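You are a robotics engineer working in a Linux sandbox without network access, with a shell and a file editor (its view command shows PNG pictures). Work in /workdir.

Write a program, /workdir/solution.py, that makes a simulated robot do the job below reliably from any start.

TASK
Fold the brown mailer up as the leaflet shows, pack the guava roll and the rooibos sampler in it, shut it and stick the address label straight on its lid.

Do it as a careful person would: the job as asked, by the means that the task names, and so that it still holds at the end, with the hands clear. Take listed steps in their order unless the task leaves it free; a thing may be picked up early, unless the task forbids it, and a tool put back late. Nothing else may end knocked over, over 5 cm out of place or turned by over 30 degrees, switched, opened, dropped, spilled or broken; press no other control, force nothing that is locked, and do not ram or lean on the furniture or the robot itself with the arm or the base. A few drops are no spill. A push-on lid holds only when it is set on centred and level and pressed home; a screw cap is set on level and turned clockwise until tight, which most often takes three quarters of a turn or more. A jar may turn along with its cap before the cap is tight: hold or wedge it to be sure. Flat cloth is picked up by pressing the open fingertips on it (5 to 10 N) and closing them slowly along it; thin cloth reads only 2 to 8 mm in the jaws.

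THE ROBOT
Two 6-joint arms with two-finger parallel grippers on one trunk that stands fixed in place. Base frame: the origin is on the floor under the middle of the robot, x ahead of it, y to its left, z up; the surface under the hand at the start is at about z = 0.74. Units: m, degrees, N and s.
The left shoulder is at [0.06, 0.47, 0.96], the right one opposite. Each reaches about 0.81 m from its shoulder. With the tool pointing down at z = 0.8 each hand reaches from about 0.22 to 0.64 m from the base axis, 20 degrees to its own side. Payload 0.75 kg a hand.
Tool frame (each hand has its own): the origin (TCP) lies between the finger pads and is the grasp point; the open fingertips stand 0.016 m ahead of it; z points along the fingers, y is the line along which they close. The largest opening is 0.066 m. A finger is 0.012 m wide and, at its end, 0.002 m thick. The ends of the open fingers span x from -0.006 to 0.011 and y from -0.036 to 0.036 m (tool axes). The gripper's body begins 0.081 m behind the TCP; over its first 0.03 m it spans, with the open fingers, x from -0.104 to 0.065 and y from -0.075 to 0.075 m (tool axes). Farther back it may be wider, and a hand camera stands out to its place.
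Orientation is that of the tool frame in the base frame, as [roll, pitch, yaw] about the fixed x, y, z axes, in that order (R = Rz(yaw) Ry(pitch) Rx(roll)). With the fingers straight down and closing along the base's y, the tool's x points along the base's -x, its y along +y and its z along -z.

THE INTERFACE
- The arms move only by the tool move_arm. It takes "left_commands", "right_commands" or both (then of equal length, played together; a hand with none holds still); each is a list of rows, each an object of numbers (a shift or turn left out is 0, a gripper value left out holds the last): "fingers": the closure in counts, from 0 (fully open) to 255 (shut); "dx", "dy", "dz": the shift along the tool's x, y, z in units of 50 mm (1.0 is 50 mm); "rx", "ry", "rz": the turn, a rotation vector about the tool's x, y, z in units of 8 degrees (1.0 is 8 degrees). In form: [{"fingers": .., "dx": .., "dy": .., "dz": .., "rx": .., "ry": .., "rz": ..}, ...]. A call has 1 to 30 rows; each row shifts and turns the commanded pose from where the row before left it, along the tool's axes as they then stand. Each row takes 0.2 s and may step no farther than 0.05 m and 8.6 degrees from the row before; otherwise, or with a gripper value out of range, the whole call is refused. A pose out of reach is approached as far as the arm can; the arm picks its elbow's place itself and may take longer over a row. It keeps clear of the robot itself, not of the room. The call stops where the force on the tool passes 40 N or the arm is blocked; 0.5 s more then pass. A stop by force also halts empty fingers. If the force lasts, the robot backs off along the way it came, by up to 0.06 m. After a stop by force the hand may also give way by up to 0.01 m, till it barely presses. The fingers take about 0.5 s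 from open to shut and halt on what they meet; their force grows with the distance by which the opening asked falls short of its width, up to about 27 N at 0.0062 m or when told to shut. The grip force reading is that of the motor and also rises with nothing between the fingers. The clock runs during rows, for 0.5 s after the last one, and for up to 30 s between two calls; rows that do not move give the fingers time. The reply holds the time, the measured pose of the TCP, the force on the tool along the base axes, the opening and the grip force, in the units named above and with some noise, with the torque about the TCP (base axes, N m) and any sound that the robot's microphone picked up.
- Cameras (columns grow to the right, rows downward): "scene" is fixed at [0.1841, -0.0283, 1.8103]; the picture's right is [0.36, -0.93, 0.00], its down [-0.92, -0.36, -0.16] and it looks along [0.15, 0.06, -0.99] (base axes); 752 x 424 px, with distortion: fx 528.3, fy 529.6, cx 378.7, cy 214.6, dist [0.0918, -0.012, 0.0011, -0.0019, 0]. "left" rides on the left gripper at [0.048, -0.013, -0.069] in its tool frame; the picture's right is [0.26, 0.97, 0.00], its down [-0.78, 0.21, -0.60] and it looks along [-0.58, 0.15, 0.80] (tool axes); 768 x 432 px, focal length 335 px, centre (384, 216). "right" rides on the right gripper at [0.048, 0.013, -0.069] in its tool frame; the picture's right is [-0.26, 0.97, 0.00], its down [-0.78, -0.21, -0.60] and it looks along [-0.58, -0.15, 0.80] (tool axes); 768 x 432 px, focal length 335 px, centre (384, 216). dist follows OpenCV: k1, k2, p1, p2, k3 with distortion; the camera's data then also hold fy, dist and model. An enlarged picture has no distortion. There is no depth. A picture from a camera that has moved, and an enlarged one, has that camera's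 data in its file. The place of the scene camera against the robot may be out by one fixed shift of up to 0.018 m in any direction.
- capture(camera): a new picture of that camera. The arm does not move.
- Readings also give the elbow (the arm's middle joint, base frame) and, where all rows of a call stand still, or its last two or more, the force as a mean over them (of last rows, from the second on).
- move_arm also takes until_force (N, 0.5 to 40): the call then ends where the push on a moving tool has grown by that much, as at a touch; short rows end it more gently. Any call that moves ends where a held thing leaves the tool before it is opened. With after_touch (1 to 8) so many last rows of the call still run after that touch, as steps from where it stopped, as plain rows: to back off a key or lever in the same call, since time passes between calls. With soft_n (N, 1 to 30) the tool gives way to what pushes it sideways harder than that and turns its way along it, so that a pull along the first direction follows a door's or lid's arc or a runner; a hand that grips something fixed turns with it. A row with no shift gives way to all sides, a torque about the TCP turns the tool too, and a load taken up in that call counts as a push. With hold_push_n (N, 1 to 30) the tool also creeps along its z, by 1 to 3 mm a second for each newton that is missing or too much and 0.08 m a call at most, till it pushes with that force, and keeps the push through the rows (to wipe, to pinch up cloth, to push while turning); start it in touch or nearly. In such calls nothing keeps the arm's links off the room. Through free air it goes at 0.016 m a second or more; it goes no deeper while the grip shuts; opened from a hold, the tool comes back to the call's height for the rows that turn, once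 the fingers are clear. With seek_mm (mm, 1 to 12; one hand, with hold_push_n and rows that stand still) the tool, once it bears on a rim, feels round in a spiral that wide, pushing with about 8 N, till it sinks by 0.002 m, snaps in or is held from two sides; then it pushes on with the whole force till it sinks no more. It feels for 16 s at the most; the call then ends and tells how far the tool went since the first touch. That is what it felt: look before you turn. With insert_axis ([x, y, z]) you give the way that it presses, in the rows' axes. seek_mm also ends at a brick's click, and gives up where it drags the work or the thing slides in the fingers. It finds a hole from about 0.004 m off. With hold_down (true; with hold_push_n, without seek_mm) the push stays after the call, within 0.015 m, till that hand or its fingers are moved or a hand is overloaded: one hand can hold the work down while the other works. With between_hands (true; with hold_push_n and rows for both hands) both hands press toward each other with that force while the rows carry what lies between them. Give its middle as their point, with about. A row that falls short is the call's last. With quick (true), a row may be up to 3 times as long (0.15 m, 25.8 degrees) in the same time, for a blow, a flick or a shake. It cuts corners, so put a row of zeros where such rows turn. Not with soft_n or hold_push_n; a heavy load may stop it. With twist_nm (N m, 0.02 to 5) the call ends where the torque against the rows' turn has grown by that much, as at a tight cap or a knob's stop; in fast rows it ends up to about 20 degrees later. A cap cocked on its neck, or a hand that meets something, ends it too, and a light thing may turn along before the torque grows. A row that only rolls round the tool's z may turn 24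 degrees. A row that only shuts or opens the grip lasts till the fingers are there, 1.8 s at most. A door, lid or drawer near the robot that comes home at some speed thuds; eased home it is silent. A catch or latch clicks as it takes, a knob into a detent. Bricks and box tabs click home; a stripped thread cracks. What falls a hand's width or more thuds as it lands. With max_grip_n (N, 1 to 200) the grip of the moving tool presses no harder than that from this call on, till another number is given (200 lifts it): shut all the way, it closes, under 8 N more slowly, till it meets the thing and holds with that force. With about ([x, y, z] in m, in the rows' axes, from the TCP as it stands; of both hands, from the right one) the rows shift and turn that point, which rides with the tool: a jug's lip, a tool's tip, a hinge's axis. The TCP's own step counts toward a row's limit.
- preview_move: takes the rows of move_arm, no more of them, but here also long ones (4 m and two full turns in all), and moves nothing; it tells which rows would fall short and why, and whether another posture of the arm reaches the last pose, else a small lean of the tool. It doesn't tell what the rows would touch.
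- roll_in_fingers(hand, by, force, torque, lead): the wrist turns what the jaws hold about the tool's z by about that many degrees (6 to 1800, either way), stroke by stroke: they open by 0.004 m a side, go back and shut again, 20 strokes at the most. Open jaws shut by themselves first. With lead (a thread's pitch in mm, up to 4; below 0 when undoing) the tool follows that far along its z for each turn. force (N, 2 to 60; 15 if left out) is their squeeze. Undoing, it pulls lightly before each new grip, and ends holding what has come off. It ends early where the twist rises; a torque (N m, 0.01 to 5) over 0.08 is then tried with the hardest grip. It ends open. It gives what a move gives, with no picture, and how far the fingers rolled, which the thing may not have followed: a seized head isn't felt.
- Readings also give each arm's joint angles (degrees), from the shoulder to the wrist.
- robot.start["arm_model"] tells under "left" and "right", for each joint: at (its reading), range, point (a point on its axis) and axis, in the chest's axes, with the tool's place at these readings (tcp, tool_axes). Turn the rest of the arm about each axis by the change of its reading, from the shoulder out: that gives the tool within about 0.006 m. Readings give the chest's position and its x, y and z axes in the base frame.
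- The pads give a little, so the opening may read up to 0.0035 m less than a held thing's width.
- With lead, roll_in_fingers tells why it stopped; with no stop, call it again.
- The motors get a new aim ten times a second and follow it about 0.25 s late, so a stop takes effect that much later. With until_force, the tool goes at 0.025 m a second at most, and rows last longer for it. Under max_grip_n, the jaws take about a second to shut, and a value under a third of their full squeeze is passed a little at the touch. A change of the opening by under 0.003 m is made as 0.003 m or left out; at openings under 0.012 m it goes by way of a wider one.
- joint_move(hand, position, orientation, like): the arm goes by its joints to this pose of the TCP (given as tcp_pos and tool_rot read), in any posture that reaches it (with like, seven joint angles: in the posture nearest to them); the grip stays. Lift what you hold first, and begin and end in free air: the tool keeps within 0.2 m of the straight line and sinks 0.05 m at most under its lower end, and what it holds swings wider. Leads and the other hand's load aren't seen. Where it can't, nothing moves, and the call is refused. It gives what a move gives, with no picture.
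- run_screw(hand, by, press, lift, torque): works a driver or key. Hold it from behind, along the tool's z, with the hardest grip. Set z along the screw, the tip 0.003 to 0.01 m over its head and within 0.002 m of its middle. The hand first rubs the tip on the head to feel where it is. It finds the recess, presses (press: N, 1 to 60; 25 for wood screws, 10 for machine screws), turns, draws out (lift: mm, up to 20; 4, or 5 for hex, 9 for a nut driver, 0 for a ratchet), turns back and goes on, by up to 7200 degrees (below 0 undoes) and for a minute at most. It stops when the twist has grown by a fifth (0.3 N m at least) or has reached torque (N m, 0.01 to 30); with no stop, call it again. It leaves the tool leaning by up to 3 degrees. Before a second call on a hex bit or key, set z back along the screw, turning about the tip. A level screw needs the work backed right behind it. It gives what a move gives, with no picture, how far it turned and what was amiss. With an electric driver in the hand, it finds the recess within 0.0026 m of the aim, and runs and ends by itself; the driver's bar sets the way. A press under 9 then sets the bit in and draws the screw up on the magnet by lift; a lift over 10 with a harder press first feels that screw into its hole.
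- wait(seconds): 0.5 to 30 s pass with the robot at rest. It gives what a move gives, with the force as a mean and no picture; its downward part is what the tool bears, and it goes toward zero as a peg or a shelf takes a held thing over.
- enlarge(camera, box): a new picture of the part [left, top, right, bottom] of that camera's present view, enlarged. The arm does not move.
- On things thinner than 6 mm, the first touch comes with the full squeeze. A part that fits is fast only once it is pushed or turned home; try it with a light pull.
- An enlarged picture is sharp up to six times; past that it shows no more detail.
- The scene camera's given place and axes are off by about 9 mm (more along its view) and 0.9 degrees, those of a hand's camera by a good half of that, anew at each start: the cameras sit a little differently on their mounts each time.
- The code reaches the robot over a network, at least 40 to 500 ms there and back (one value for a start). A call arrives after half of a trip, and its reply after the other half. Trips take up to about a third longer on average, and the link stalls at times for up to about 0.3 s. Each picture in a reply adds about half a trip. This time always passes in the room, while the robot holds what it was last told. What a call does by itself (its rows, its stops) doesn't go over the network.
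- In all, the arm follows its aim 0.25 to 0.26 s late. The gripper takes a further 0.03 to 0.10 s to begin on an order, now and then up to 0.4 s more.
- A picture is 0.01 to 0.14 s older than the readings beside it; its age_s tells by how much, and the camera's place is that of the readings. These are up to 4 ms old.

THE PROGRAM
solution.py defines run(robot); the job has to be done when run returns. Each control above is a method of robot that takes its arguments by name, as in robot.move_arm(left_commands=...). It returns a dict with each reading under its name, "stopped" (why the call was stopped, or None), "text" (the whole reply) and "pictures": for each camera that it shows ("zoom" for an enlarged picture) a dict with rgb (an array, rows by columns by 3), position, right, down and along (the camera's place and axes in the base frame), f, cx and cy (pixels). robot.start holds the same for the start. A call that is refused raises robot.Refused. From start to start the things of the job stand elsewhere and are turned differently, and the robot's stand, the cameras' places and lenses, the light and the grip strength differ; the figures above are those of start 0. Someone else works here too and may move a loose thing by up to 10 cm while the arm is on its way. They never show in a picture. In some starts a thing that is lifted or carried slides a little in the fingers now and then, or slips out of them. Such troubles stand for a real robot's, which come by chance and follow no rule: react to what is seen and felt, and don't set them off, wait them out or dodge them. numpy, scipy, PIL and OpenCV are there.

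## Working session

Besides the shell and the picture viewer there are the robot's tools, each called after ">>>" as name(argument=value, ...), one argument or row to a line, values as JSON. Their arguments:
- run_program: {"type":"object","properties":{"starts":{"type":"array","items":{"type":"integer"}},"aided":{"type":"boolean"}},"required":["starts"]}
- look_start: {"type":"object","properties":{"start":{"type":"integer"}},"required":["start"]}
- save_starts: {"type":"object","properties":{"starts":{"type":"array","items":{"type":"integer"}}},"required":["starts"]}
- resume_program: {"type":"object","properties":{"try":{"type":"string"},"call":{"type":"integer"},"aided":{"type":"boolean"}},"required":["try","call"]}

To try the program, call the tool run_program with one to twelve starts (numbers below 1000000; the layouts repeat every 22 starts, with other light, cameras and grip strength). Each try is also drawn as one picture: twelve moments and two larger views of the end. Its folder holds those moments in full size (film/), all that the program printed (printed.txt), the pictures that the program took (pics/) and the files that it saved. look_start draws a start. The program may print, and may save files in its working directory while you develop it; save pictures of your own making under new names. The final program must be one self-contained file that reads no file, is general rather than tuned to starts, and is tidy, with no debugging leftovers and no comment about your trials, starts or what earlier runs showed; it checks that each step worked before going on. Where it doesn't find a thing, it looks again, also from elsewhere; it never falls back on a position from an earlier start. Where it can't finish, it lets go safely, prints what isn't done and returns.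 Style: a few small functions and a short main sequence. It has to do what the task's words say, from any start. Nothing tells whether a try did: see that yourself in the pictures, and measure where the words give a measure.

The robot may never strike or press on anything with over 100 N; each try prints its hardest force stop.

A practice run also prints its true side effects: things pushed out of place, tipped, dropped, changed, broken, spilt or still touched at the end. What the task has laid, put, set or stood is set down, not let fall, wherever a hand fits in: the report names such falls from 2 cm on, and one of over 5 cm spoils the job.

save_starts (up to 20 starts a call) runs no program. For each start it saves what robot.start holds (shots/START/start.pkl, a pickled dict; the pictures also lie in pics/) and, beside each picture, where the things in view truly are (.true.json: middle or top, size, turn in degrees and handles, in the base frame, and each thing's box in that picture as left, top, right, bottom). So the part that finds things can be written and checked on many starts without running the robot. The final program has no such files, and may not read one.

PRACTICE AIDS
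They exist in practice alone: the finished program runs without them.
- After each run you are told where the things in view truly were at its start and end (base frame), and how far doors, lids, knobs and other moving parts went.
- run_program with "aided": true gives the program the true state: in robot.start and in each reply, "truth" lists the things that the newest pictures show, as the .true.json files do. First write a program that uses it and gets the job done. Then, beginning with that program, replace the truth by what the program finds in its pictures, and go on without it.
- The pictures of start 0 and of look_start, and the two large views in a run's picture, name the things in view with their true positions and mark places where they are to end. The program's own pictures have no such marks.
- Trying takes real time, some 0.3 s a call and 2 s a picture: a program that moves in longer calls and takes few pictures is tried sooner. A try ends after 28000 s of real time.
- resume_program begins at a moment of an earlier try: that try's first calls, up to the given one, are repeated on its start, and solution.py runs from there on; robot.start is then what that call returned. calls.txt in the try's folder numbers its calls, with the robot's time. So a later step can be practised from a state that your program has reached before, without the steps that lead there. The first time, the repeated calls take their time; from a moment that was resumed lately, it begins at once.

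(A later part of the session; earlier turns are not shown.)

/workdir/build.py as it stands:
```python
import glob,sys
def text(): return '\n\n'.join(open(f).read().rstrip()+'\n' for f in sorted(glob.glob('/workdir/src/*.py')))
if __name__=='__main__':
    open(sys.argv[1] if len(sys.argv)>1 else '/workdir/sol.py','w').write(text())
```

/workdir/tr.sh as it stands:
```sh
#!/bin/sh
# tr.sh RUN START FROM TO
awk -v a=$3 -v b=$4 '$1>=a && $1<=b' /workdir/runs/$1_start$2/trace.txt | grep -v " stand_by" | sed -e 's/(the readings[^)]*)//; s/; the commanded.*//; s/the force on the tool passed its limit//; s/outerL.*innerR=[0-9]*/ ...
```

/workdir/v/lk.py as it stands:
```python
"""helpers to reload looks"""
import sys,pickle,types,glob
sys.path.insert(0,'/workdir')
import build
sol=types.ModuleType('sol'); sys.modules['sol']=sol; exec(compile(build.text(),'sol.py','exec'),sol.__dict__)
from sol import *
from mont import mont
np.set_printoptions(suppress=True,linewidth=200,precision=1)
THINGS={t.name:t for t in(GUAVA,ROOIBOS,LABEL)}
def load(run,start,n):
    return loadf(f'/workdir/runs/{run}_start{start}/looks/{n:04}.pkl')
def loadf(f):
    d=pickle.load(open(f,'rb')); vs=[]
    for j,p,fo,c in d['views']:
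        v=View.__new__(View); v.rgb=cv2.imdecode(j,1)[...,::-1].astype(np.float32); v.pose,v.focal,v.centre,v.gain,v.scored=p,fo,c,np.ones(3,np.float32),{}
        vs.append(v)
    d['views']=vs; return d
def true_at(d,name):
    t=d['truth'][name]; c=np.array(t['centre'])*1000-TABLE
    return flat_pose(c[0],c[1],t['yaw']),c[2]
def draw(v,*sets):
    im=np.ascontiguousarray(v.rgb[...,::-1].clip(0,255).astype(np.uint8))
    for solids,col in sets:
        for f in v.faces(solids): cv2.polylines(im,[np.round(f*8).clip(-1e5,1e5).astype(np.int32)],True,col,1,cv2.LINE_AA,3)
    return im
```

```bash
cd /workdir && sed -n 895,900p runs/082_start278/calls.txt | cut -c1-600; ls runs/082_start278; cat dev2.py | head -150
```

```text
895 1004.1 s preview_move
896 1006.5 s move_arm
897 1006.5 s preview_move
898 1009.9 s move_arm
899 1009.9 s preview_move
900 1010.7 s move_arm
calls.txt
ck
ck0.pkl
ck1.pkl
ck10.pkl
ck11.pkl
ck12.pkl
ck13.pkl
ck14.pkl
ck2.pkl
ck3.pkl
ck4.pkl
ck5.pkl
ck6.pkl
ck7.pkl
ck8.pkl
ck9.pkl
film
film.png
looks
pics
printed.txt
sol.py
solution.py
trace.txt
"""live harness for the integrated program: traces against truth (never used for control), checkpoints"""
import sys,pickle,os,traceback,time,types
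sys.path.insert(0,'/workdir')
import build
TEXT=build.text(); open('sol.py','w').write(TEXT); sol=types.ModuleType('sol'); sys.modules['sol']=sol; exec(compile(TEXT,'sol.py','exec'),sol.__dict__)
from sol import *
np.set_printoptions(suppress=True,linewidth=200,precision=1)
SHORT={'right':'R','left':'L','front':'f','back':'b','outer':'o','inner':'i','wall':'W','ear':'E','top':'T','lid':'Lid','wing':'G','tuck':'Tuck','flap':''}
def nm(k): return k if isinstance(k,str) else k[0]+''.join(('L' if x<0 else 'R') if i==0 and k[0]!='wall' else ('f' if x<0 else 'b') for i,x in enumerate(k[1:]))
def I(v): return '('+','.join(f'{x:.0f}' for x in v)+')'
PREVIEW=True
class Proxy:
    def __init__(s,robot): s._r=robot; s.n=0; s.start=robot.start; s.Refused=robot.Refused; s.truth={}; s.note(robot.start); s.extra=''
    def note(s,r):
        s.seen=[t['name'] for t in r.get('truth',[])]
        for t in r.get('truth',[]): s.truth[t['name']]=dict(t,n=s.n)
    def __getattr__(s,k):
        f=getattr(s._r,k)
        def g(**kw):
            s.n+=1; r=f(**kw)
            if k!='preview_move': s.note(r)
            if k=='move_arm': s.extra+=''.join(' >>'+l[:90] for l in r['text'].split('\n') if not l.startswith(('time','left','right','chest','stop')))+(f" STOP {r['stopped']}" if r['stopped'] else '')
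            return r
        return g
def true_box(P):
    tr=P.truth; m=tr['brown mailer']; c=np.array(m['centre'][:2]); zs=[]
    for k,v in {' left outer wall':(-93.3,0),' right outer wall':(93.3,0),' front wall':(0,-56.6),' back wall':(0,56.6)}.items():
        t=tr.get('brown mailer'+k)
        if t and 'pivot' in t and t['n']>=P.n-3: zs.append(((np.array(t['pivot'][:2])-c)@[1,1j])*np.conj(complex(*v)))
    yaw=np.degrees(np.angle(sum(zs))) if zs else m['yaw']
    return flat_pose(*c*1000,yaw if abs(wrap(yaw-m['yaw']))<.8 else m['yaw'])
def site():
    fs=[f for f in traceback.extract_stack() if f.filename=='sol.py' and f.name not in('go','fly','move','swing','attempt','lift','play','jaws','wait')]
    return '>'.join(f'{f.name[:9]}:{f.lineno}' for f in fs[-1:])
class Dev(Bench):
    def log(s,*a):
        with open('trace.txt','a') as f: print(s.robot.n,*a,file=f)
    def true_angles(s,age=0):
        o={}
        for k,t in s.robot.truth.items():
            if t['n']<s.robot.n-age or 'now' not in t or not k.startswith('brown'): continue
            w=k.split(); o[''.join(SHORT[x] for x in w[2:]).replace('LidG','G')]=round(t['now'])
        return o
    def say(s,sides):
        o=[]; B=inverse(s.box)
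        for k in sides: o.append(f"{'LR'[k>0]}{I(carry(B@s.where(k),TIP))}e{I(carry(B@s.where(k),TIP)-carry(B@s.arms[k].goal,TIP))}F{I(B[:3,:3]@s.read(k,'wrist_force'))}g{s.opening(k):.1f}")
        if 'brown mailer' in s.robot.seen:
            m=s.robot.truth['brown mailer']; o.append('B'+I([*carry(B,np.array(m['centre'])*1000-TABLE),wrap(m['yaw']-yaw_of(s.box))])+(f"t{m['tilt']}" if m['tilt'] else ''))
        a={k:v for k,v in s.true_angles().items() if abs(v-s.last.get(k,0))>=3}; s.last.update(a)
        s.log(site(),*o,*[f'{k}={v}' for k,v in sorted(a.items())],s.robot.extra); s.robot.extra=''
    def play(s,rows,**k):
        if PREVIEW:
            r=s.robot.preview_move(**{s.arms[x].name+'_commands':rows[x][:30] for x in rows})
            if 'click' in r['text']: s.clicks+=1; s.robot.extra+=' (preview heard click)'
            if 'every row is in reach' not in r: s.robot.extra+=' SHORT '+r['text'][:300].replace('\n',' / ')
        try: Bench.play(s,rows,**k)
        finally: s.say(rows); s.played=s.robot.n
    def move(s,*a,**k):
        try: Bench.move(s,*a,**k)
        finally: save(s,f'/{s.robot.n}')
    def wait(s,t): Bench.wait(s,t); s.say(())
    def keep(s,kind,views,**k):
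        os.makedirs('looks',exist_ok=True)
        pickle.dump(dict(kind=kind,site=site(),views=[(cv2.imencode('.jpg',(v.rgb*v.gain).clip(0,255)[...,::-1].round().astype(np.uint8),[1,97,cv2.IMWRITE_JPEG_SAMPLING_FACTOR,cv2.IMWRITE_JPEG_SAMPLING_FACTOR_444])[1],v.pose,v.focal,v.centre) for v in views],truth=s.robot.truth,n=s.robot.n,hands={k:(s.where(k),s.opening(k)) for k in SIDES},**k),open(f'looks/{s.robot.n:04}.pkl','wb'))
    def hand_view(s,side): v=Bench.hand_view(s,side); s.recent=s.recent[-2:]+[v]; return v
    def scene_view(s,*a): v=Bench.scene_view(s,*a); s.recent=s.recent[-2:]+[v]; return v
    def look(s,*a,**k):
        before=s.box,dict(s.angles); t=time.process_time(); r=None
        SEEN.clear()
        try: Bench.look(s,*a,**k)
        finally:
            r=max(SEEN,default=None)
            T=true_box(s.robot) if s.robot.truth else before[0]; s.keep('look',s.recent,before=before,after=(s.box,dict(s.angles)),args=a,true=T)
            s.log(site(),'LOOK',nudge_of(inverse(T)@s.box)[[0,1,5]],r and round(r,2),*[f'{nm(n)}={v:.0f}' for n,v in s.angles.items() if n[0] not in('ear','top')],'|',*[f'{k}={v}' for k,v in sorted(s.true_angles(3).items()) if abs(v)>2])
        save(s,f'/{s.robot.n}'); return r
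    def spot(s,thing,around,span,*more,**kw):
        r=Bench.spot(s,thing,around,span,*more,**kw); t=s.robot.truth.get(thing.name); s.keep('spot',[s.recent[-1],*more],thing=thing.name,around=around,span=span,at=s.places.get(thing) if r else None)
        s.log(site(),'SPOT',thing.name[:5],r,*([I([*s.places[thing][:2,3],yaw_of(s.places[thing])])] if r else []),*(['true',I([*np.array(t['centre'])*1000-TABLE,t['yaw'],t['tilt']])] if t else [])); return r
    def calibrate(s,shots):
        try: Bench.calibrate(s,shots)
        finally: s.keep('cal',[v for _,v,_ in shots],q=[(k,q) for k,_,q in shots],box=s.box)
        s.log('CAL',*(nudge_of(inverse(true_box(s.robot))@s.box)[[0,1,5]].round(1) if s.robot.truth else []),*[a.joint_errors[0] for a in s.arms.values()],MIS[-1])
MIS=[]; _adjust=sol.adjust
def adjust_(*a): r=_adjust(*a); MIS.append(r[1]); return r
sol.adjust=adjust_
THINGS={'laid':LAID_LABEL,**{t.name:t for t in(GUAVA,ROOIBOS,LABEL)}}
def save(b,k):
    os.makedirs('ck',exist_ok=True)
    d={x:y for x,y in b.__dict__.items() if x not in('robot','reply','recent','scene','cameras')}; d['gains']={k:v.gain for k,v in b.cameras.items()}; d['places']={('laid' if t is LAID_LABEL else t.name):p for t,p in b.places.items()}
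    pickle.dump((d,b.robot.n,b.robot.truth,{x:y for x,y in b.reply.items() if x not in('pictures','truth')},(b.scene.pose,b.scene.focal,b.scene.centre)),open(f'ck{k}.pkl','wb'))
def load(robot,path):
    d,n,tr,rp,sc=pickle.load(open(path,'rb')); b=Dev.__new__(Dev); b.__dict__.update(d); b.robot=Proxy(robot); b.robot.n=n; b.robot.truth=tr; b.reply=robot.start if 'left_joint angles' in robot.start else rp; b.places={THINGS[k]:p for k,p in b.places.items()}
    b.scene=View.__new__(View); b.scene.pose,b.scene.focal,b.scene.centre=sc; b.scene.rgb=np.zeros((424,752,3))
    b.cameras={k:b.scene if k=='scene' else View.__new__(View) for k in('scene','left','right')}
    for k,v in b.cameras.items(): v.gain=d.get('gains',{}).get(k,np.ones(3,np.float32))
    return b
def runner(last=99,resume=None,only=None,then=None):
    def run(robot):
        if resume: b=load(robot,f'/workdir/runs/{resume[0]}/ck{resume[1]}.pkl')
        else: b=Dev(Proxy(robot)); b.last={}
        b.recent=[]; sol.print=lambda *a:(print(b.robot.n,*a),b.log('!!',*a))
        if only: only(b)
        if only and then is None: return
        for k,step in enumerate(sol.STEPS):
            if k<(then if then is not None else resume[1] if resume else 0): continue
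            save(b,k); b.log(f'## {k} {step[0]} t={b.reply["time"]:.0f} box',I([*b.box[:2,3],yaw_of(b.box)]))
            if k>last: return
            if not attempt(b,*step): print('FAILED',k,step[0]); return
        print('DONE')
    return run
def here(): return int(os.getcwd().split('start')[-1].split('_')[0])
def from_run(run,k,**kw): return runner(resume=(f'{run}_start{here()}',k),**kw)
SPLIT=()
def _go(s,ways,frame=None,**k):
    if sys._getframe(1).f_code.co_name in SPLIT and all(isinstance(w,list) for w in ways.values()):
        for ends in zip(*ways.values()): Bench.go(s,dict(zip(ways,ends)),frame,**k)
    else: Bench.go(s,ways,frame,**k)
Dev.go=_go
def once():
    global attempt
    def attempt(b,what,step,*d):
        try: step(b,*d); return True
        except Trouble as t: sol.print(f'Trying to {what}: {t}')

_slip=sol.label_slip
def slip_(b):
    x=None
    try: x=_slip(b); return x
    finally:
        b.keep('slip',b.recent[-2:],box=b.box,x=x); t=b.robot.truth.get('address label')
        b.log('SLIP',x,*(['true',I([*carry(inverse(b.box),np.array(t['centre'])*1000-TABLE),wrap(t['yaw']-yaw_of(b.box)),t['tilt']])] if t else []))
sol.label_slip=slip_

SEEN=[]; _fm=sol.fit_mailer
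def fm_(*a): r=_fm(*a); SEEN.append(r[2]); return r
sol.fit_mailer=fm_
```

```bash
cd /workdir && cat src/h_packing.py
```

```text
# ---------------------------------------------------------------- packing and shutting

GUAVA = Thing("guava roll", LEFT, [(green_looks, block(125, 40, 0, 17))], range(0, 180, 6))
ROOIBOS = Thing("rooibos sampler", LEFT, [(red_looks, block(95, 46, 0, 18))], range(0, 180, 6))


def shove_pack(b, thing, way):
    """Pushes a pack along the table by the vector `way`, with the hand leaning ahead of its shut fingers."""
    at, ahead, across = b.places[thing], unit(way), np.cross(Z, way)
    edge = at[:3, 3] - ahead / np.max(2 * np.abs(ahead @ at[:3, :2]) / thing.size) + 9 * Z
    R = tool_axes(-Z * cos(28) - ahead * sin(28), across * (across @ (b.arms[LEFT].shoulder - edge)))
    behind, after, clear = (tip_at(point, R) for point in (edge - 23 * ahead, edge + way - 15 * ahead,
                                                           edge + way - 25 * ahead))
    b.swing({LEFT: (pose(110 * Z) @ behind, 0)})
    b.land(LEFT, behind)
    b.move({LEFT: [after]}, stride=4, rest=1)
    b.move({LEFT: [clear, pose(110 * Z) @ clear]})


def expect_pack(b, thing):
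    b.expect_grip(LEFT, thing.size[1] - 7, thing.size[1] + 5, f"the {thing.name}")


def pick_up(b, thing):
    """Takes a pack by its long sides, looking at it again on the way down."""
    at = b.find(thing)
    if at[0, 3] < BODY_FRONT + 75:
        way = unit(X + at[:3, 1] * at[0, 1])
        shove_pack(b, thing, way / way[0] * (BODY_FRONT + 92 - at[0, 3]))
        at = b.find(thing)
    camera_side = at[:3, 0] * np.sign(at[:3, 0] @ (b.arms[LEFT].shoulder - at[:3, 3]))

    def over(back, height):
        along = b.places[thing][:3, 0] * np.sign(b.places[thing][:3, 0] @ camera_side)
        return tip_at(b.places[thing][:3, 3] + back * along + height * Z, tool_axes(-Z, along))

    for back, height in ((50, 120), (10, 45)):
        b.swing({LEFT: over(back, height)})
        if not b.spot(thing, b.places[thing], (30, 30)):
            raise Trouble(f"the {thing.name} has been moved")
    b.land(LEFT, over(0, 6))
    b.jaws(LEFT, 0, max_grip_n=6)
    expect_pack(b, thing)


def folding_clearance(thing, at):
    """How far a pack at this pose stays out of the room that the folding needs."""
    return min(clearance(thing.rim(at), flat_pose(x, y, -90), room) for x, y, _, room in (FLAT_STAGE, SIDE_STAGE[LEFT]))


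def bare_place(b, thing):
    """A pose for a pack out of the way of the folding, where the table is seen to be bare round it and the fingers."""
    at, cell = b.places[thing], 5
    grid = np.moveaxis(np.mgrid[0:750:cell, 0:650:cell, 0:1], 0, -1)
    bare = np.all(np.abs(carry(inverse(at), grid)[..., :2]) < thing.size / 2 + 12, -1)
    for view in (b.hand_view(LEFT), b.scene_view(table_half(LEFT), 760, 540)):
        bare |= view.sample(table_looks, view.project(grid), 0) > 0.5
    space = cell * distance_transform_edt(bare)

    def merit(place):
        taken = np.vstack([thing.rim(place), carry(place, [-45 * Y, 45 * Y])])
        free = map_coordinates(space, taken.T / cell, order=1).min()
        return min(folding_clearance(thing, place) + 10, free, 40) - apart(place, at) / 100

    return max((flat_pose(x, y, yaw_of(at) + turn)
                for x, y, turn in product(range(280, 561, 14), range(160, 441, 14), range(-60, 61, 30))
                if np.linalg.norm(vec(x, y) - b.arms[LEFT].shoulder[:2]) < 565), key=merit)


def lay_aside(b, thing):
    place = bare_place(b, thing)
    pick_up(b, thing)
    turn = spin(Z * wrap(yaw_of(place) - yaw_of(b.places[thing]), 180))
    down = tip_at(place[:3, 3] + 6 * Z, turn @ b.arms[LEFT].goal[:3, :3])
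    b.lift(LEFT, 70)
    b.move({LEFT: [pose(70 * Z) @ down]})
    b.land(LEFT, down)
    b.jaws(LEFT, OPEN, max_grip_n=200)
    b.lift(LEFT, 90)
    if folding_clearance(thing, b.find(thing)) < min(folding_clearance(thing, place) - 10, 0):
        raise Trouble(f"the {thing.name} is still in the way")


def pack(b, thing, v, level, tilt):
    """Lays a pack in the tray at this level, with the hand leaning clear of the lid."""
    width = thing.size[1]
    down = turned_about(vec(0, v - width / 2, level), X * tilt) @ tip_at((0, v, level + 6), tool_axes(-Z, -X))
    beside, above = (pose((u, front, 90 - level)) @ down for u, front in ((-130, -45), (0, -30)))

    def seen_in_tray():
        b.go({LEFT: (between(above, beside, 0.35), OPEN)}, stride=15)
        seen = b.spot(thing, b.box @ pose(level * Z), (42, 30), least=0.3)
        b.go({LEFT: beside})
        b.stand_by(LEFT)
        return seen

    b.look()
    if thing not in b.places:
        b.fly({LEFT: beside})
        if seen_in_tray():
            return
    pick_up(b, thing)
    del b.places[thing]
    b.lift(LEFT, 90)
    b.move({LEFT: [tip_at(carry(b.box, (-250, -20, 96)), b.arms[LEFT].goal[:3, :3])]})
    b.fly({LEFT: beside})
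    b.go({LEFT: above})
    b.go({LEFT: [pose((0, -14, 45)) @ down, pose((0, -3, 12)) @ down]}, stride=15, rest=1)
    b.settle(LEFT)
    b.go({LEFT: down}, stride=4)
    expect_pack(b, thing)
    b.jaws(LEFT, width + 9, max_grip_n=200)
    b.go({LEFT: [pose((0, -8, 25)) @ down, above]}, stride=15)
    if not seen_in_tray():
        raise Trouble(f"the {thing.name} is not in the mailer")


def lid_frame(lid):
    """The lid's crease, with z along the lid when it has come so far forward from upright."""
    return pose((0, 56.6, 60.5), spin(X * lid))


def at_lid(side, u, front, gap, yaw=0, lid=0):
    """A hand reaching in from the side, its front finger so far before the lid."""
    dip = np.interp(u, (45, 70, 150), (10, 30, 40))
    R = spin(Z * side * yaw) @ tool_axes(-side * X * cos(dip) - Z * sin(dip), Z)
    return lid_frame(lid) @ tip_at((side * u, -front, 68), R, gap, -Y), gap


def hold_lid(b):
    """Pinches the lid from the left, and turns the mailer square by it."""
    b.fly({LEFT: at_lid(LEFT, 165, 14, 34)})
    b.go({LEFT: at_lid(LEFT, 49, 14, 28)}, stride=15)
    b.jaws(LEFT, 0)
    b.expect_grip(LEFT, 1, 12, "the lid")
    b.box = flat_pose(b.box[0, 3], np.clip(b.box[1, 3], *PACKING_STAGE[1:3]), -90)
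    b.go({LEFT: at_lid(LEFT, 49, 0, 0)}, stride=8, swing=2)
    b.look()


def fold_flap(b):
    """Folds the flap far down with the right hand, ahead by what the lid yields."""
    def behind(angle, ahead, azimuth):
        return tip_at(arc((0, 56.6, 170), Y, 90 + angle, 43, -ahead), inward(RIGHT, azimuth, 48))

    start, end = behind(-20, -4, -15), behind(85, -4, 0)
    b.fly({RIGHT: (pose((30, 15, 40)) @ start, 0)})
    b.go({RIGHT: start})
    sweep = [(0, 20, -15), (25, 24, -12), (50, 22, -6), (80, 19, 0), (110, 18, 10), (138, 16, 20)]
    b.go({RIGHT: [behind(*numbers) for numbers in sweep]}, stride=10)
    b.wait(8)
    b.go({RIGHT: [behind(120, -4, 10), end, pose((150, 0, 15)) @ end]})
    b.angles["flap"] = 80
    b.look(any_angle("flap"))
    if b.angles["flap"] < 68:
        raise Trouble("the flap is not folded")


def lid_yield(b, side):
    """How far one side of the lid is seen to have come forward from its place."""
    pushed = copy(b)
    pushed.look([{("wing", side): 25}])
    hinge = carry(inverse(b.box) @ pushed.box @ panel_poses(pushed.angles)["lid"], (side * 82.3, 184, 1))
    return np.clip(56.6 - hinge[1], 0, 18)


def pinch_wing_flat(b, side):
    """Sweeps a wing round with the front finger, ahead by what the lid yields, and pinches it against the lid."""
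    b.go({side: at_lid(side, 116, -18, 40, 15)})
    b.go({side: at_lid(side, 116, 22, 54, 15)}, stride=8)
    ahead = 3 + 1.3 * lid_yield(b, side)
    sweep = [(105, 27 + ahead, OPEN, 11), (91, 34 + 0.8 * ahead, OPEN, 8), (79, 36 + 0.4 * ahead, 62, 5), (62, 34, 44),
             (50, 19, 24), (47, 2, 0)]
    b.go({side: [at_lid(side, *numbers) for numbers in sweep]}, stride=6, rest=1)
    b.expect_grip(side, 4, 12, "the wing folded against the lid")
    b.angles["wing", side] = 172


def fold_lid_edges(b):
    """Folds the flap and both wings, and creases the lid's hinge while the wings are held."""
    b.look()
    hold_lid(b)
    if b.angles.get("flap", 0) < 68:
        fold_flap(b)
    b.fly({RIGHT: at_lid(RIGHT, 160, -18, 40, 15)})
    pinch_wing_flat(b, RIGHT)
    b.jaws(LEFT, 28)
    b.go({LEFT: [at_lid(LEFT, 150, 14, 28), at_lid(LEFT, 150, -18, 40, 15)]})
    b.look()
    pinch_wing_flat(b, LEFT)
    b.go({s: [at_lid(s, 47, 0, 0, lid=lid) for lid in (15, 30, 45, 58)] for s in SIDES}, swing=4)
    b.wait(14)
    b.go({s: at_lid(s, 47, 0, 0, lid=28) for s in SIDES}, swing=4)
    ease = [(52, 22, 30), (58, 40, 50), (66, 54, OPEN), (100, 54, OPEN), (150, 50, OPEN)]
    b.go({s: [at_lid(s, *numbers, lid=28) for numbers in ease] for s in SIDES}, stride=10)
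    b.angles.update({"lid": 30, ("wing", LEFT): 102, ("wing", RIGHT): 102})
    b.stand_by(*SIDES)


def expect_shut(b):
    b.look(any_angle("lid"))
    b.angles["lid"] = min(b.angles["lid"], 180 - b.angles[BACK_WALL])
    if b.angles["lid"] + b.angles[BACK_WALL] < 172:
        raise Trouble("the lid does not stay shut")


def shut_lid(b):
    """Straddles the fold between lid and flap, steers the flap in behind the front wall and presses the lid home."""
    def astride(lid, lean, gap):
        R = spin(X * (lid + lean - 90)) @ inward(RIGHT, 0, 35)
        return tip_at(carry(lid_frame(lid), (15, 1.5, 59.5)), R, gap, Y), gap

    b.look()
    b.fly({RIGHT: moved(pose((100, 10, 30)), astride(22, 35, OPEN))})
    b.go({RIGHT: [moved(pose((0, 15, 25)), astride(22, 35, OPEN)), astride(22, 35, OPEN)]}, rest=1)
    b.settle(RIGHT)
    tuck = [(32, 30, OPEN), (48, 29, 62), (53, 35, 48), (56, 38, 39), (65, 38, 39), (74, 38, 39), (78, 14, OPEN),
            (84, 6, OPEN), (91, 0, OPEN)]
    b.guide({RIGHT: [astride(*numbers) for numbers in tuck]}, stride=5, swing=4)
    b.go({RIGHT: astride(91, 0, OPEN)}, push=-15 * Z, rest=2)
    b.angles["lid"] = 90
    b.lift(RIGHT, 50)
    b.stand_by(RIGHT)
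    expect_shut(b)
```

```bash
cd /workdir && ./tr.sh 082 278 898 960 220; ls runs/082_start278/looks | tail -22; cat v/t_show.py
```

```text
898 peel_l:1577 R(456,17,81)e(0,0,0)F(0,2,2)g42.8 B(2,-1,1,-0)  STOP stopped in row 14 (right hand):  at 41 N 
898 !! Trying to stick the label on: stopped in row 14 (right hand):  at 41 N 
900 let_go:823 L(-249,-35,159)e(-1,-1,-1)F(2,2,2)g66.0 B(2,-1,1,-0) 
904 let_go:823 R(454,18,82)e(-1,1,1)F(-1,6,-2)g12.2 B(2,-1,1,-0) 
906 let_go:825 R(455,19,82)e(-1,1,1)F(-0,10,-1)g37.3 B(2,-1,1,-0) 
908 let_go:827 R(457,-9,150)e(-2,-3,-2)F(0,0,-8)g37.3 B(2,-1,1,-0) 
912 let_go:823 L(-256,-24,153)e(-2,-0,-7)F(-4,-7,-4)g66.0 B(2,-1,1,-0) 
916 let_go:823 R(254,-15,159)e(-1,2,-1)F(7,-8,-3)g66.0 B(2,-1,1,-0) 
921 stick_:1620 LOOK [-0.9  1.   0.1] 0.99 wallb=91 lid=85 wingL=103 wallf=89  flap=88 wingR=103 | LG=103 LWT=83 LfE=90 LiW=96 LoW=90 RG=103 RWT=90 RbE=90 RfE=90 RiW=89 RoW=90
923 find:919 R(421,-158,269)e(1,-1,-1)F(-4,8,4)g66.0 B(1,-1,1,-0) 
925 find:920 SPOT addre False true (234,-396,280,-145,19)
927 find:919 R(500,-47,249)e(2,-0,-1)F(-1,-11,-4)g66.0 B(1,-1,1,-0) 
929 find:920 SPOT addre False true (342,-482,260,-91,19)
931 find:919 R(320,-127,229)e(0,2,-1)F(-6,9,3)g66.0 B(1,-1,1,-0) 
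933 find:920 SPOT addre False true (272,-294,240,170,18)
935 find:919 R(220,-92,226)e(1,-1,-4)F(9,-7,-4)g66.0 B(1,-1,1,-0) 
937 find:920 SPOT addre False true (303,-198,236,-120,18)
937 !! Trying to stick the label on: the address label is not to be seen
939 let_go:823 L(-257,-24,154)e(-1,1,-6)F(2,4,-3)g66.0 B(1,-1,1,-0) 
943 let_go:823 R(220,-91,227)e(0,-1,-3)F(10,-9,-5)g66.0 B(1,-1,1,-0) 
947 let_go:823 L(-256,-24,154)e(-1,-1,-6)F(1,1,-7)g66.0 B(1,-1,1,-0) 
951 let_go:823 R(255,-15,158)e(-0,1,-2)F(-2,1,5)g66.0 B(1,-1,1,-0) 
956 stick_:1620 LOOK [0.1 1.2 0.1] 0.98 wallb=91 lid=85 wingL=103 wallf=89  flap=88 wingR=103 | LG=103 LWT=83 LbE=90 LfE=90 LiW=96 LoW=90 RWT=90 RbE=90 RfE=90 RiW=89 RoW=90
958 find:919 R(419,-159,268)e(-0,-1,-2)F(-4,8,3)g66.0 B(-0,-1,1,-0) 
960 find:920 SPOT addre False true (234,-395,279,-145,18)
0812.pkl
0824.pkl
0851.pkl
0884.pkl
0887.pkl
0891.pkl
0894.pkl
0921.pkl
0925.pkl
0929.pkl
0933.pkl
0937.pkl
0956.pkl
0960.pkl
0964.pkl
0968.pkl
0972.pkl
0991.pkl
0995.pkl
0999.pkl
1003.pkl
1007.pkl
from lk import *
run=sys.argv[1]; rows=[]
for a in sys.argv[2:]:
    s,n=map(int,a.split(':')); d=load(run,s,n); box,ang=d['after']; S=placed(box,mailer_solids(ang))
    rows.append(np.hstack([cv2.resize(draw(v,(S,(0,255,0))),(560,315),interpolation=cv2.INTER_AREA) for v in d['views']]))
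    rows.append(np.hstack([cv2.resize(cv2.cvtColor((v.scores(card_looks).clip(-1,1)*127+128).astype(np.uint8),cv2.COLOR_GRAY2BGR),(560,315),interpolation=cv2.INTER_AREA) for v in d['views']]))
cv2.imwrite('/tmp/m.png',np.vstack(rows))
```

```bash
cd /workdir && ./tr.sh 082 269 860 975 170 | cut -c1-170 | grep -v "^.*stand_by" | head -70
```

```text
861 fold_l:1489 L(-148,7,111)e(2,-3,-1)F(5,7,-9)g66.0 R(148,7,113)e(-2,-2,1)F(-8,8,-7)g66.0 B(-9,6,1,1) LG=104 RG=104 
863 ## 13 shut the lid t=982 box (350,44,-89)
866 shut_l:1507 LOOK [ 2.9  0.4 -0.3] 0.98 wallb=89 lid=27 wingL=100 wallf=90  flap=81 wingR=101 | LG=104 LWT=86 LbE=90 LfE=90 LiW=93 LoW=90 RG=104 RWT=81 RoW=90
868 shut_l:1508 R(115,17,164)e(0,-1,0)F(10,-15,-1)g66.0 B(-3,-0,1,1) 
870 shut_l:1509 R(14,10,141)e(-1,2,7)F(-15,16,-2)g66.0 B(-3,-0,1,1) 
872 guide:772 R(15,-2,126)e(-0,1,-1)F(-16,17,-3)g66.0 B(-2,-0,1,1) Lid=34 
874 guide:772 R(15,-17,109)e(-0,-0,1)F(-13,13,-3)g63.4 B(-2,-2,1,1) Lid=48 Tuck=86 
876 guide:772 R(12,-19,101)e(-3,-5,3)F(-13,9,-2)g48.4 B(-3,-1,1,-0) Lid=54 Tuck=109 
878 guide:772 R(11,-16,99)e(-4,-5,6)F(-12,8,-2)g40.3 B(-4,4,1,-0) Lid=57 Tuck=116 
880 guide:772 R(11,-20,88)e(-4,-5,5)F(-13,7,-3)g40.2 B(-4,6,1,-0) Lid=65 
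882 guide:772 R(11,-23,78)e(-4,-4,7)F(-4,2,4)g37.3 B(-5,7,1,1) Lid=72 
884 guide:772 R(13,-34,77)e(-2,-0,4)F(11,-8,4)g66.0 B(-4,4,1,-0) Lid=77 Tuck=100 
886 guide:772 R(13,-35,71)e(-2,0,3)F(11,-8,5)g66.0 B(-4,4,1,-0) Lid=83 Tuck=96 
888 guide:772 R(13,-36,65)e(-2,0,4)F(-3,4,7)g66.0 B(-4,4,1,-0) Lid=89 Tuck=91 
890 shut_l:1514 R(14,-37,61)e(-1,-1,1)F(-4,6,16)g66.0 B(-4,4,1,-0) Tuck=88 
892 shut_l:1516 R(14,-41,109)e(-1,-5,-2)F(1,-1,-6)g66.0 B(-2,1,1,-0) 
897 expect:1495 LOOK [2.  1.8 0. ] 0.99 wallb=90 lid=85 wingL=100 wallf=89  flap=88 wingR=101 | LG=103 LWT=86 LfE=90 LiW=93 LoW=90 RG=103 RWT=81 RfE=90 RiW=98 RoW=90
897 ## 14 stick the label on t=1004 box (359,50,-90)
900 stick_:1620 LOOK [0.6 1.8 0.1] 0.99 wallb=90 lid=85 wingL=100 wallf=89  flap=89 wingR=100 | LG=103 LWT=86 LfE=90 LiW=93 LoW=90 RG=103 RWT=81 RiW=98 RoW=90
902 find:919 R(450,-123,272)e(-0,-1,2)F(-3,9,4)g66.0 B(-1,-2,1,1) 
904 find:920 SPOT addre True (296,-540,-101) true (296,-539,75,-101,0)
906 peel_l:1570 R(626,-91,144)e(-2,-4,-2)F(0,1,7)g66.0 B(-1,-2,1,1) 
907 peel_l:1571 SPOT addre True (295,-542,-101) true (296,-539,75,-101,0)
909 peel_l:1574 R(590,-86,84)e(1,0,0)F(1,1,7)g59.2 B(-1,-2,1,1) 
911 peel_l:1577 R(588,-88,87)e(0,4,2)F(4,12,2)g0.1 B(-1,-2,1,1) 
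913 peel_l:1578 R(593,-64,159)e(-1,-1,-1)F(1,-1,-9)g0.1 B(-1,-2,1,1) 
916 label_:1583 R(4,-21,129)e(4,-1,-6)F(18,-2,4)g0.1 B(-1,-2,1,1) 
918 label_:1586 L(-112,26,190)e(-2,1,0)F(-11,-9,-2)g66.0 B(-1,-2,1,1) 
920 label_:1587 R(-1,-20,121)e(-1,-0,-4)F(16,-3,4)g0.1 B(-1,-2,1,1) 
922 SLIP [ 1.2  7.5 -0.4] true (-3,1,107,-0,32)
924 lay_la:1607 R(-3,-26,69)e(-2,2,-1)F(2,-1,4)g0.1 B(-1,-2,1,1) 
926 lay_la:1609 L(-40,33,109)e(-0,3,-1)F(2,1,4)g0.0 B(-1,-2,1,1) 
928 dab:1599 L(-1,37,71)e(-1,3,1)F(-10,-9,4)g0.0 B(-1,-2,1,1) 
930 dab:1600 L(-1,37,65)e(-1,3,5)F(-6,-4,16)g0.0 B(-1,-2,1,1) 
932 dab:1599 L(-3,26,71)e(-3,3,1)F(10,11,-5)g0.0 B(-1,-2,1,1) 
934 dab:1600 L(-2,26,64)e(-2,3,4)F(-12,-10,16)g0.0 B(-1,-2,1,1) 
936 dab:1599 L(-0,14,70)e(-0,2,0)F(9,12,-6)g0.0 B(-1,-2,1,1) 
938 dab:1600 L(-1,12,64)e(-1,0,4)F(-5,-3,14)g0.0 B(-1,-2,1,1) 
940 lay_la:1611 R(-3,-21,76)e(-2,3,-1)F(-16,2,-9)g16.2 B(-1,-2,1,1) 
942 guide:772 R(-1,-40,76)e(-0,8,-5)F(-20,3,-8)g16.1 B(-1,-2,1,1) 
944 guide:772 R(-1,-40,76)e(-0,25,-20)F(-18,4,-9)g16.1 B(-1,-2,1,1)  SHORT right hand would fall short: row 4, 5 (row 4: the arm would meet the robot's body; short by 0.0
946 lay_la:1613 R(-1,-41,79)e(-0,24,-87)F(-19,3,-10)g16.1 B(-1,-2,1,1) 
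951 lay_la:1615 LOOK [ 2.3 -0.4  0.1] 0.98 wallb=90 lid=92 wingL=100 wallf=85  flap=84 wingR=100 | LG=102 LWT=87 LbE=90 LfE=90 LiW=93 LoW=90 RG=103 RWT=81 RfE=90 RiW=98 R
953 stick_:1623 R(109,-38,119)e(-1,-3,-1)F(-2,-12,3)g0.0 B(-2,0,2,-0) 
955 press:784 R(59,-36,70)e(-1,-1,0)F(2,-11,4)g0.0 B(-2,0,2,-0) 
957 press:786 R(57,-35,64)e(-3,0,2)F(1,-8,6)g0.0 B(-2,0,1,-0) 
959 press:792 R(57,-35,62)e(-3,-0,0)F(-0,3,10)g0.0 B(-2,0,1,-0) 
961 dab:1599 L(1,4,70)e(1,2,-0)F(-14,-2,3)g0.0 B(0,-1,1,-0) 
963 dab:1600 L(1,4,63)e(1,2,3)F(-7,-1,12)g0.0 B(0,-1,1,-0) 
965 dab:1599 L(-1,-4,70)e(-1,4,-0)F(16,3,-6)g0.0 B(0,-1,1,-0) 
967 dab:1600 L(-2,-5,63)e(-2,3,3)F(-13,-2,13)g0.0 B(0,-1,1,-0) 
969 dab:1599 L(-0,-15,71)e(-0,3,1)F(16,2,-5)g0.0 B(0,-1,1,-0) 
971 dab:1600 L(-2,-17,62)e(-2,1,2)F(-8,-1,11)g0.0 B(0,-1,1,-0) 
973 dab:1599 L(1,-27,71)e(1,0,1)F(16,2,-6)g0.0 B(0,-1,1,-0) 
975 dab:1600 L(-0,-27,62)e(-0,-0,2)F(-6,-2,11)g0.0 B(0,-1,1,-0) 
```

```bash
cd /workdir && ./tr.sh 082 269 976 1100 170 | cut -c1-170 | head -30; grep -n "STAGE" src/g_folding.py | head
```

```text
977 dab:1599 L(1,-31,71)e(1,5,1)F(17,2,-4)g0.0 B(0,-1,1,-0) 
979 dab:1600 L(-1,-32,61)e(-1,4,1)F(-3,0,12)g0.0 B(0,-1,1,-0) 
981 let_go:823 L(0,-33,62)e(0,3,2)F(-2,-1,4)g0.0 B(0,-1,1,-0) 
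983 let_go:827 L(-42,-25,121)e(0,4,-1)F(14,1,-5)g0.0 B(0,-1,1,-0) 
987 let_go:823 R(57,-35,62)e(-3,-0,0)F(-0,1,4)g0.0 B(0,-1,1,-0) 
989 let_go:827 R(117,-37,107)e(-1,-2,-3)F(-0,-3,-7)g0.0 B(0,-1,1,-0) 
994 expect:1495 LOOK [ 2.5  0.5 -0.5] 1.0 wallb=90 lid=111 wingL=100 wallf=90  flap=87 wingR=100 | LG=102 LWT=87 LbE=90 LfE=90 LiW=93 LoW=90 RG=103 RWT=81 RfE=90 RiW=98 R
996 stick_:1630 SPOT addre True (355,-47,-67) true (353,-44,60,-66,2)
4:FLAT_STAGE = (320, -60, 70, [(-220, 235, -60, 60), (-145, 145, -118, 118), (-200, 135, 160, 210)])
5:SIDE_STAGE = {LEFT: (422, -60, 70, [(-250, 222, -60, 80), (-145, 145, -118, 60)]),
7:PACKING_STAGE = (395, -35, 70, [(-140, 215, -60, 130), (-185, 255, 20, 90)])
41:    goal = b.clear_place(*FLAT_STAGE)
121:    b.box = flat_pose(FLAT_STAGE[0] + 25, b.box[1, 3], -90)
156:    b.box = b.clear_place(*SIDE_STAGE[LEFT])
```

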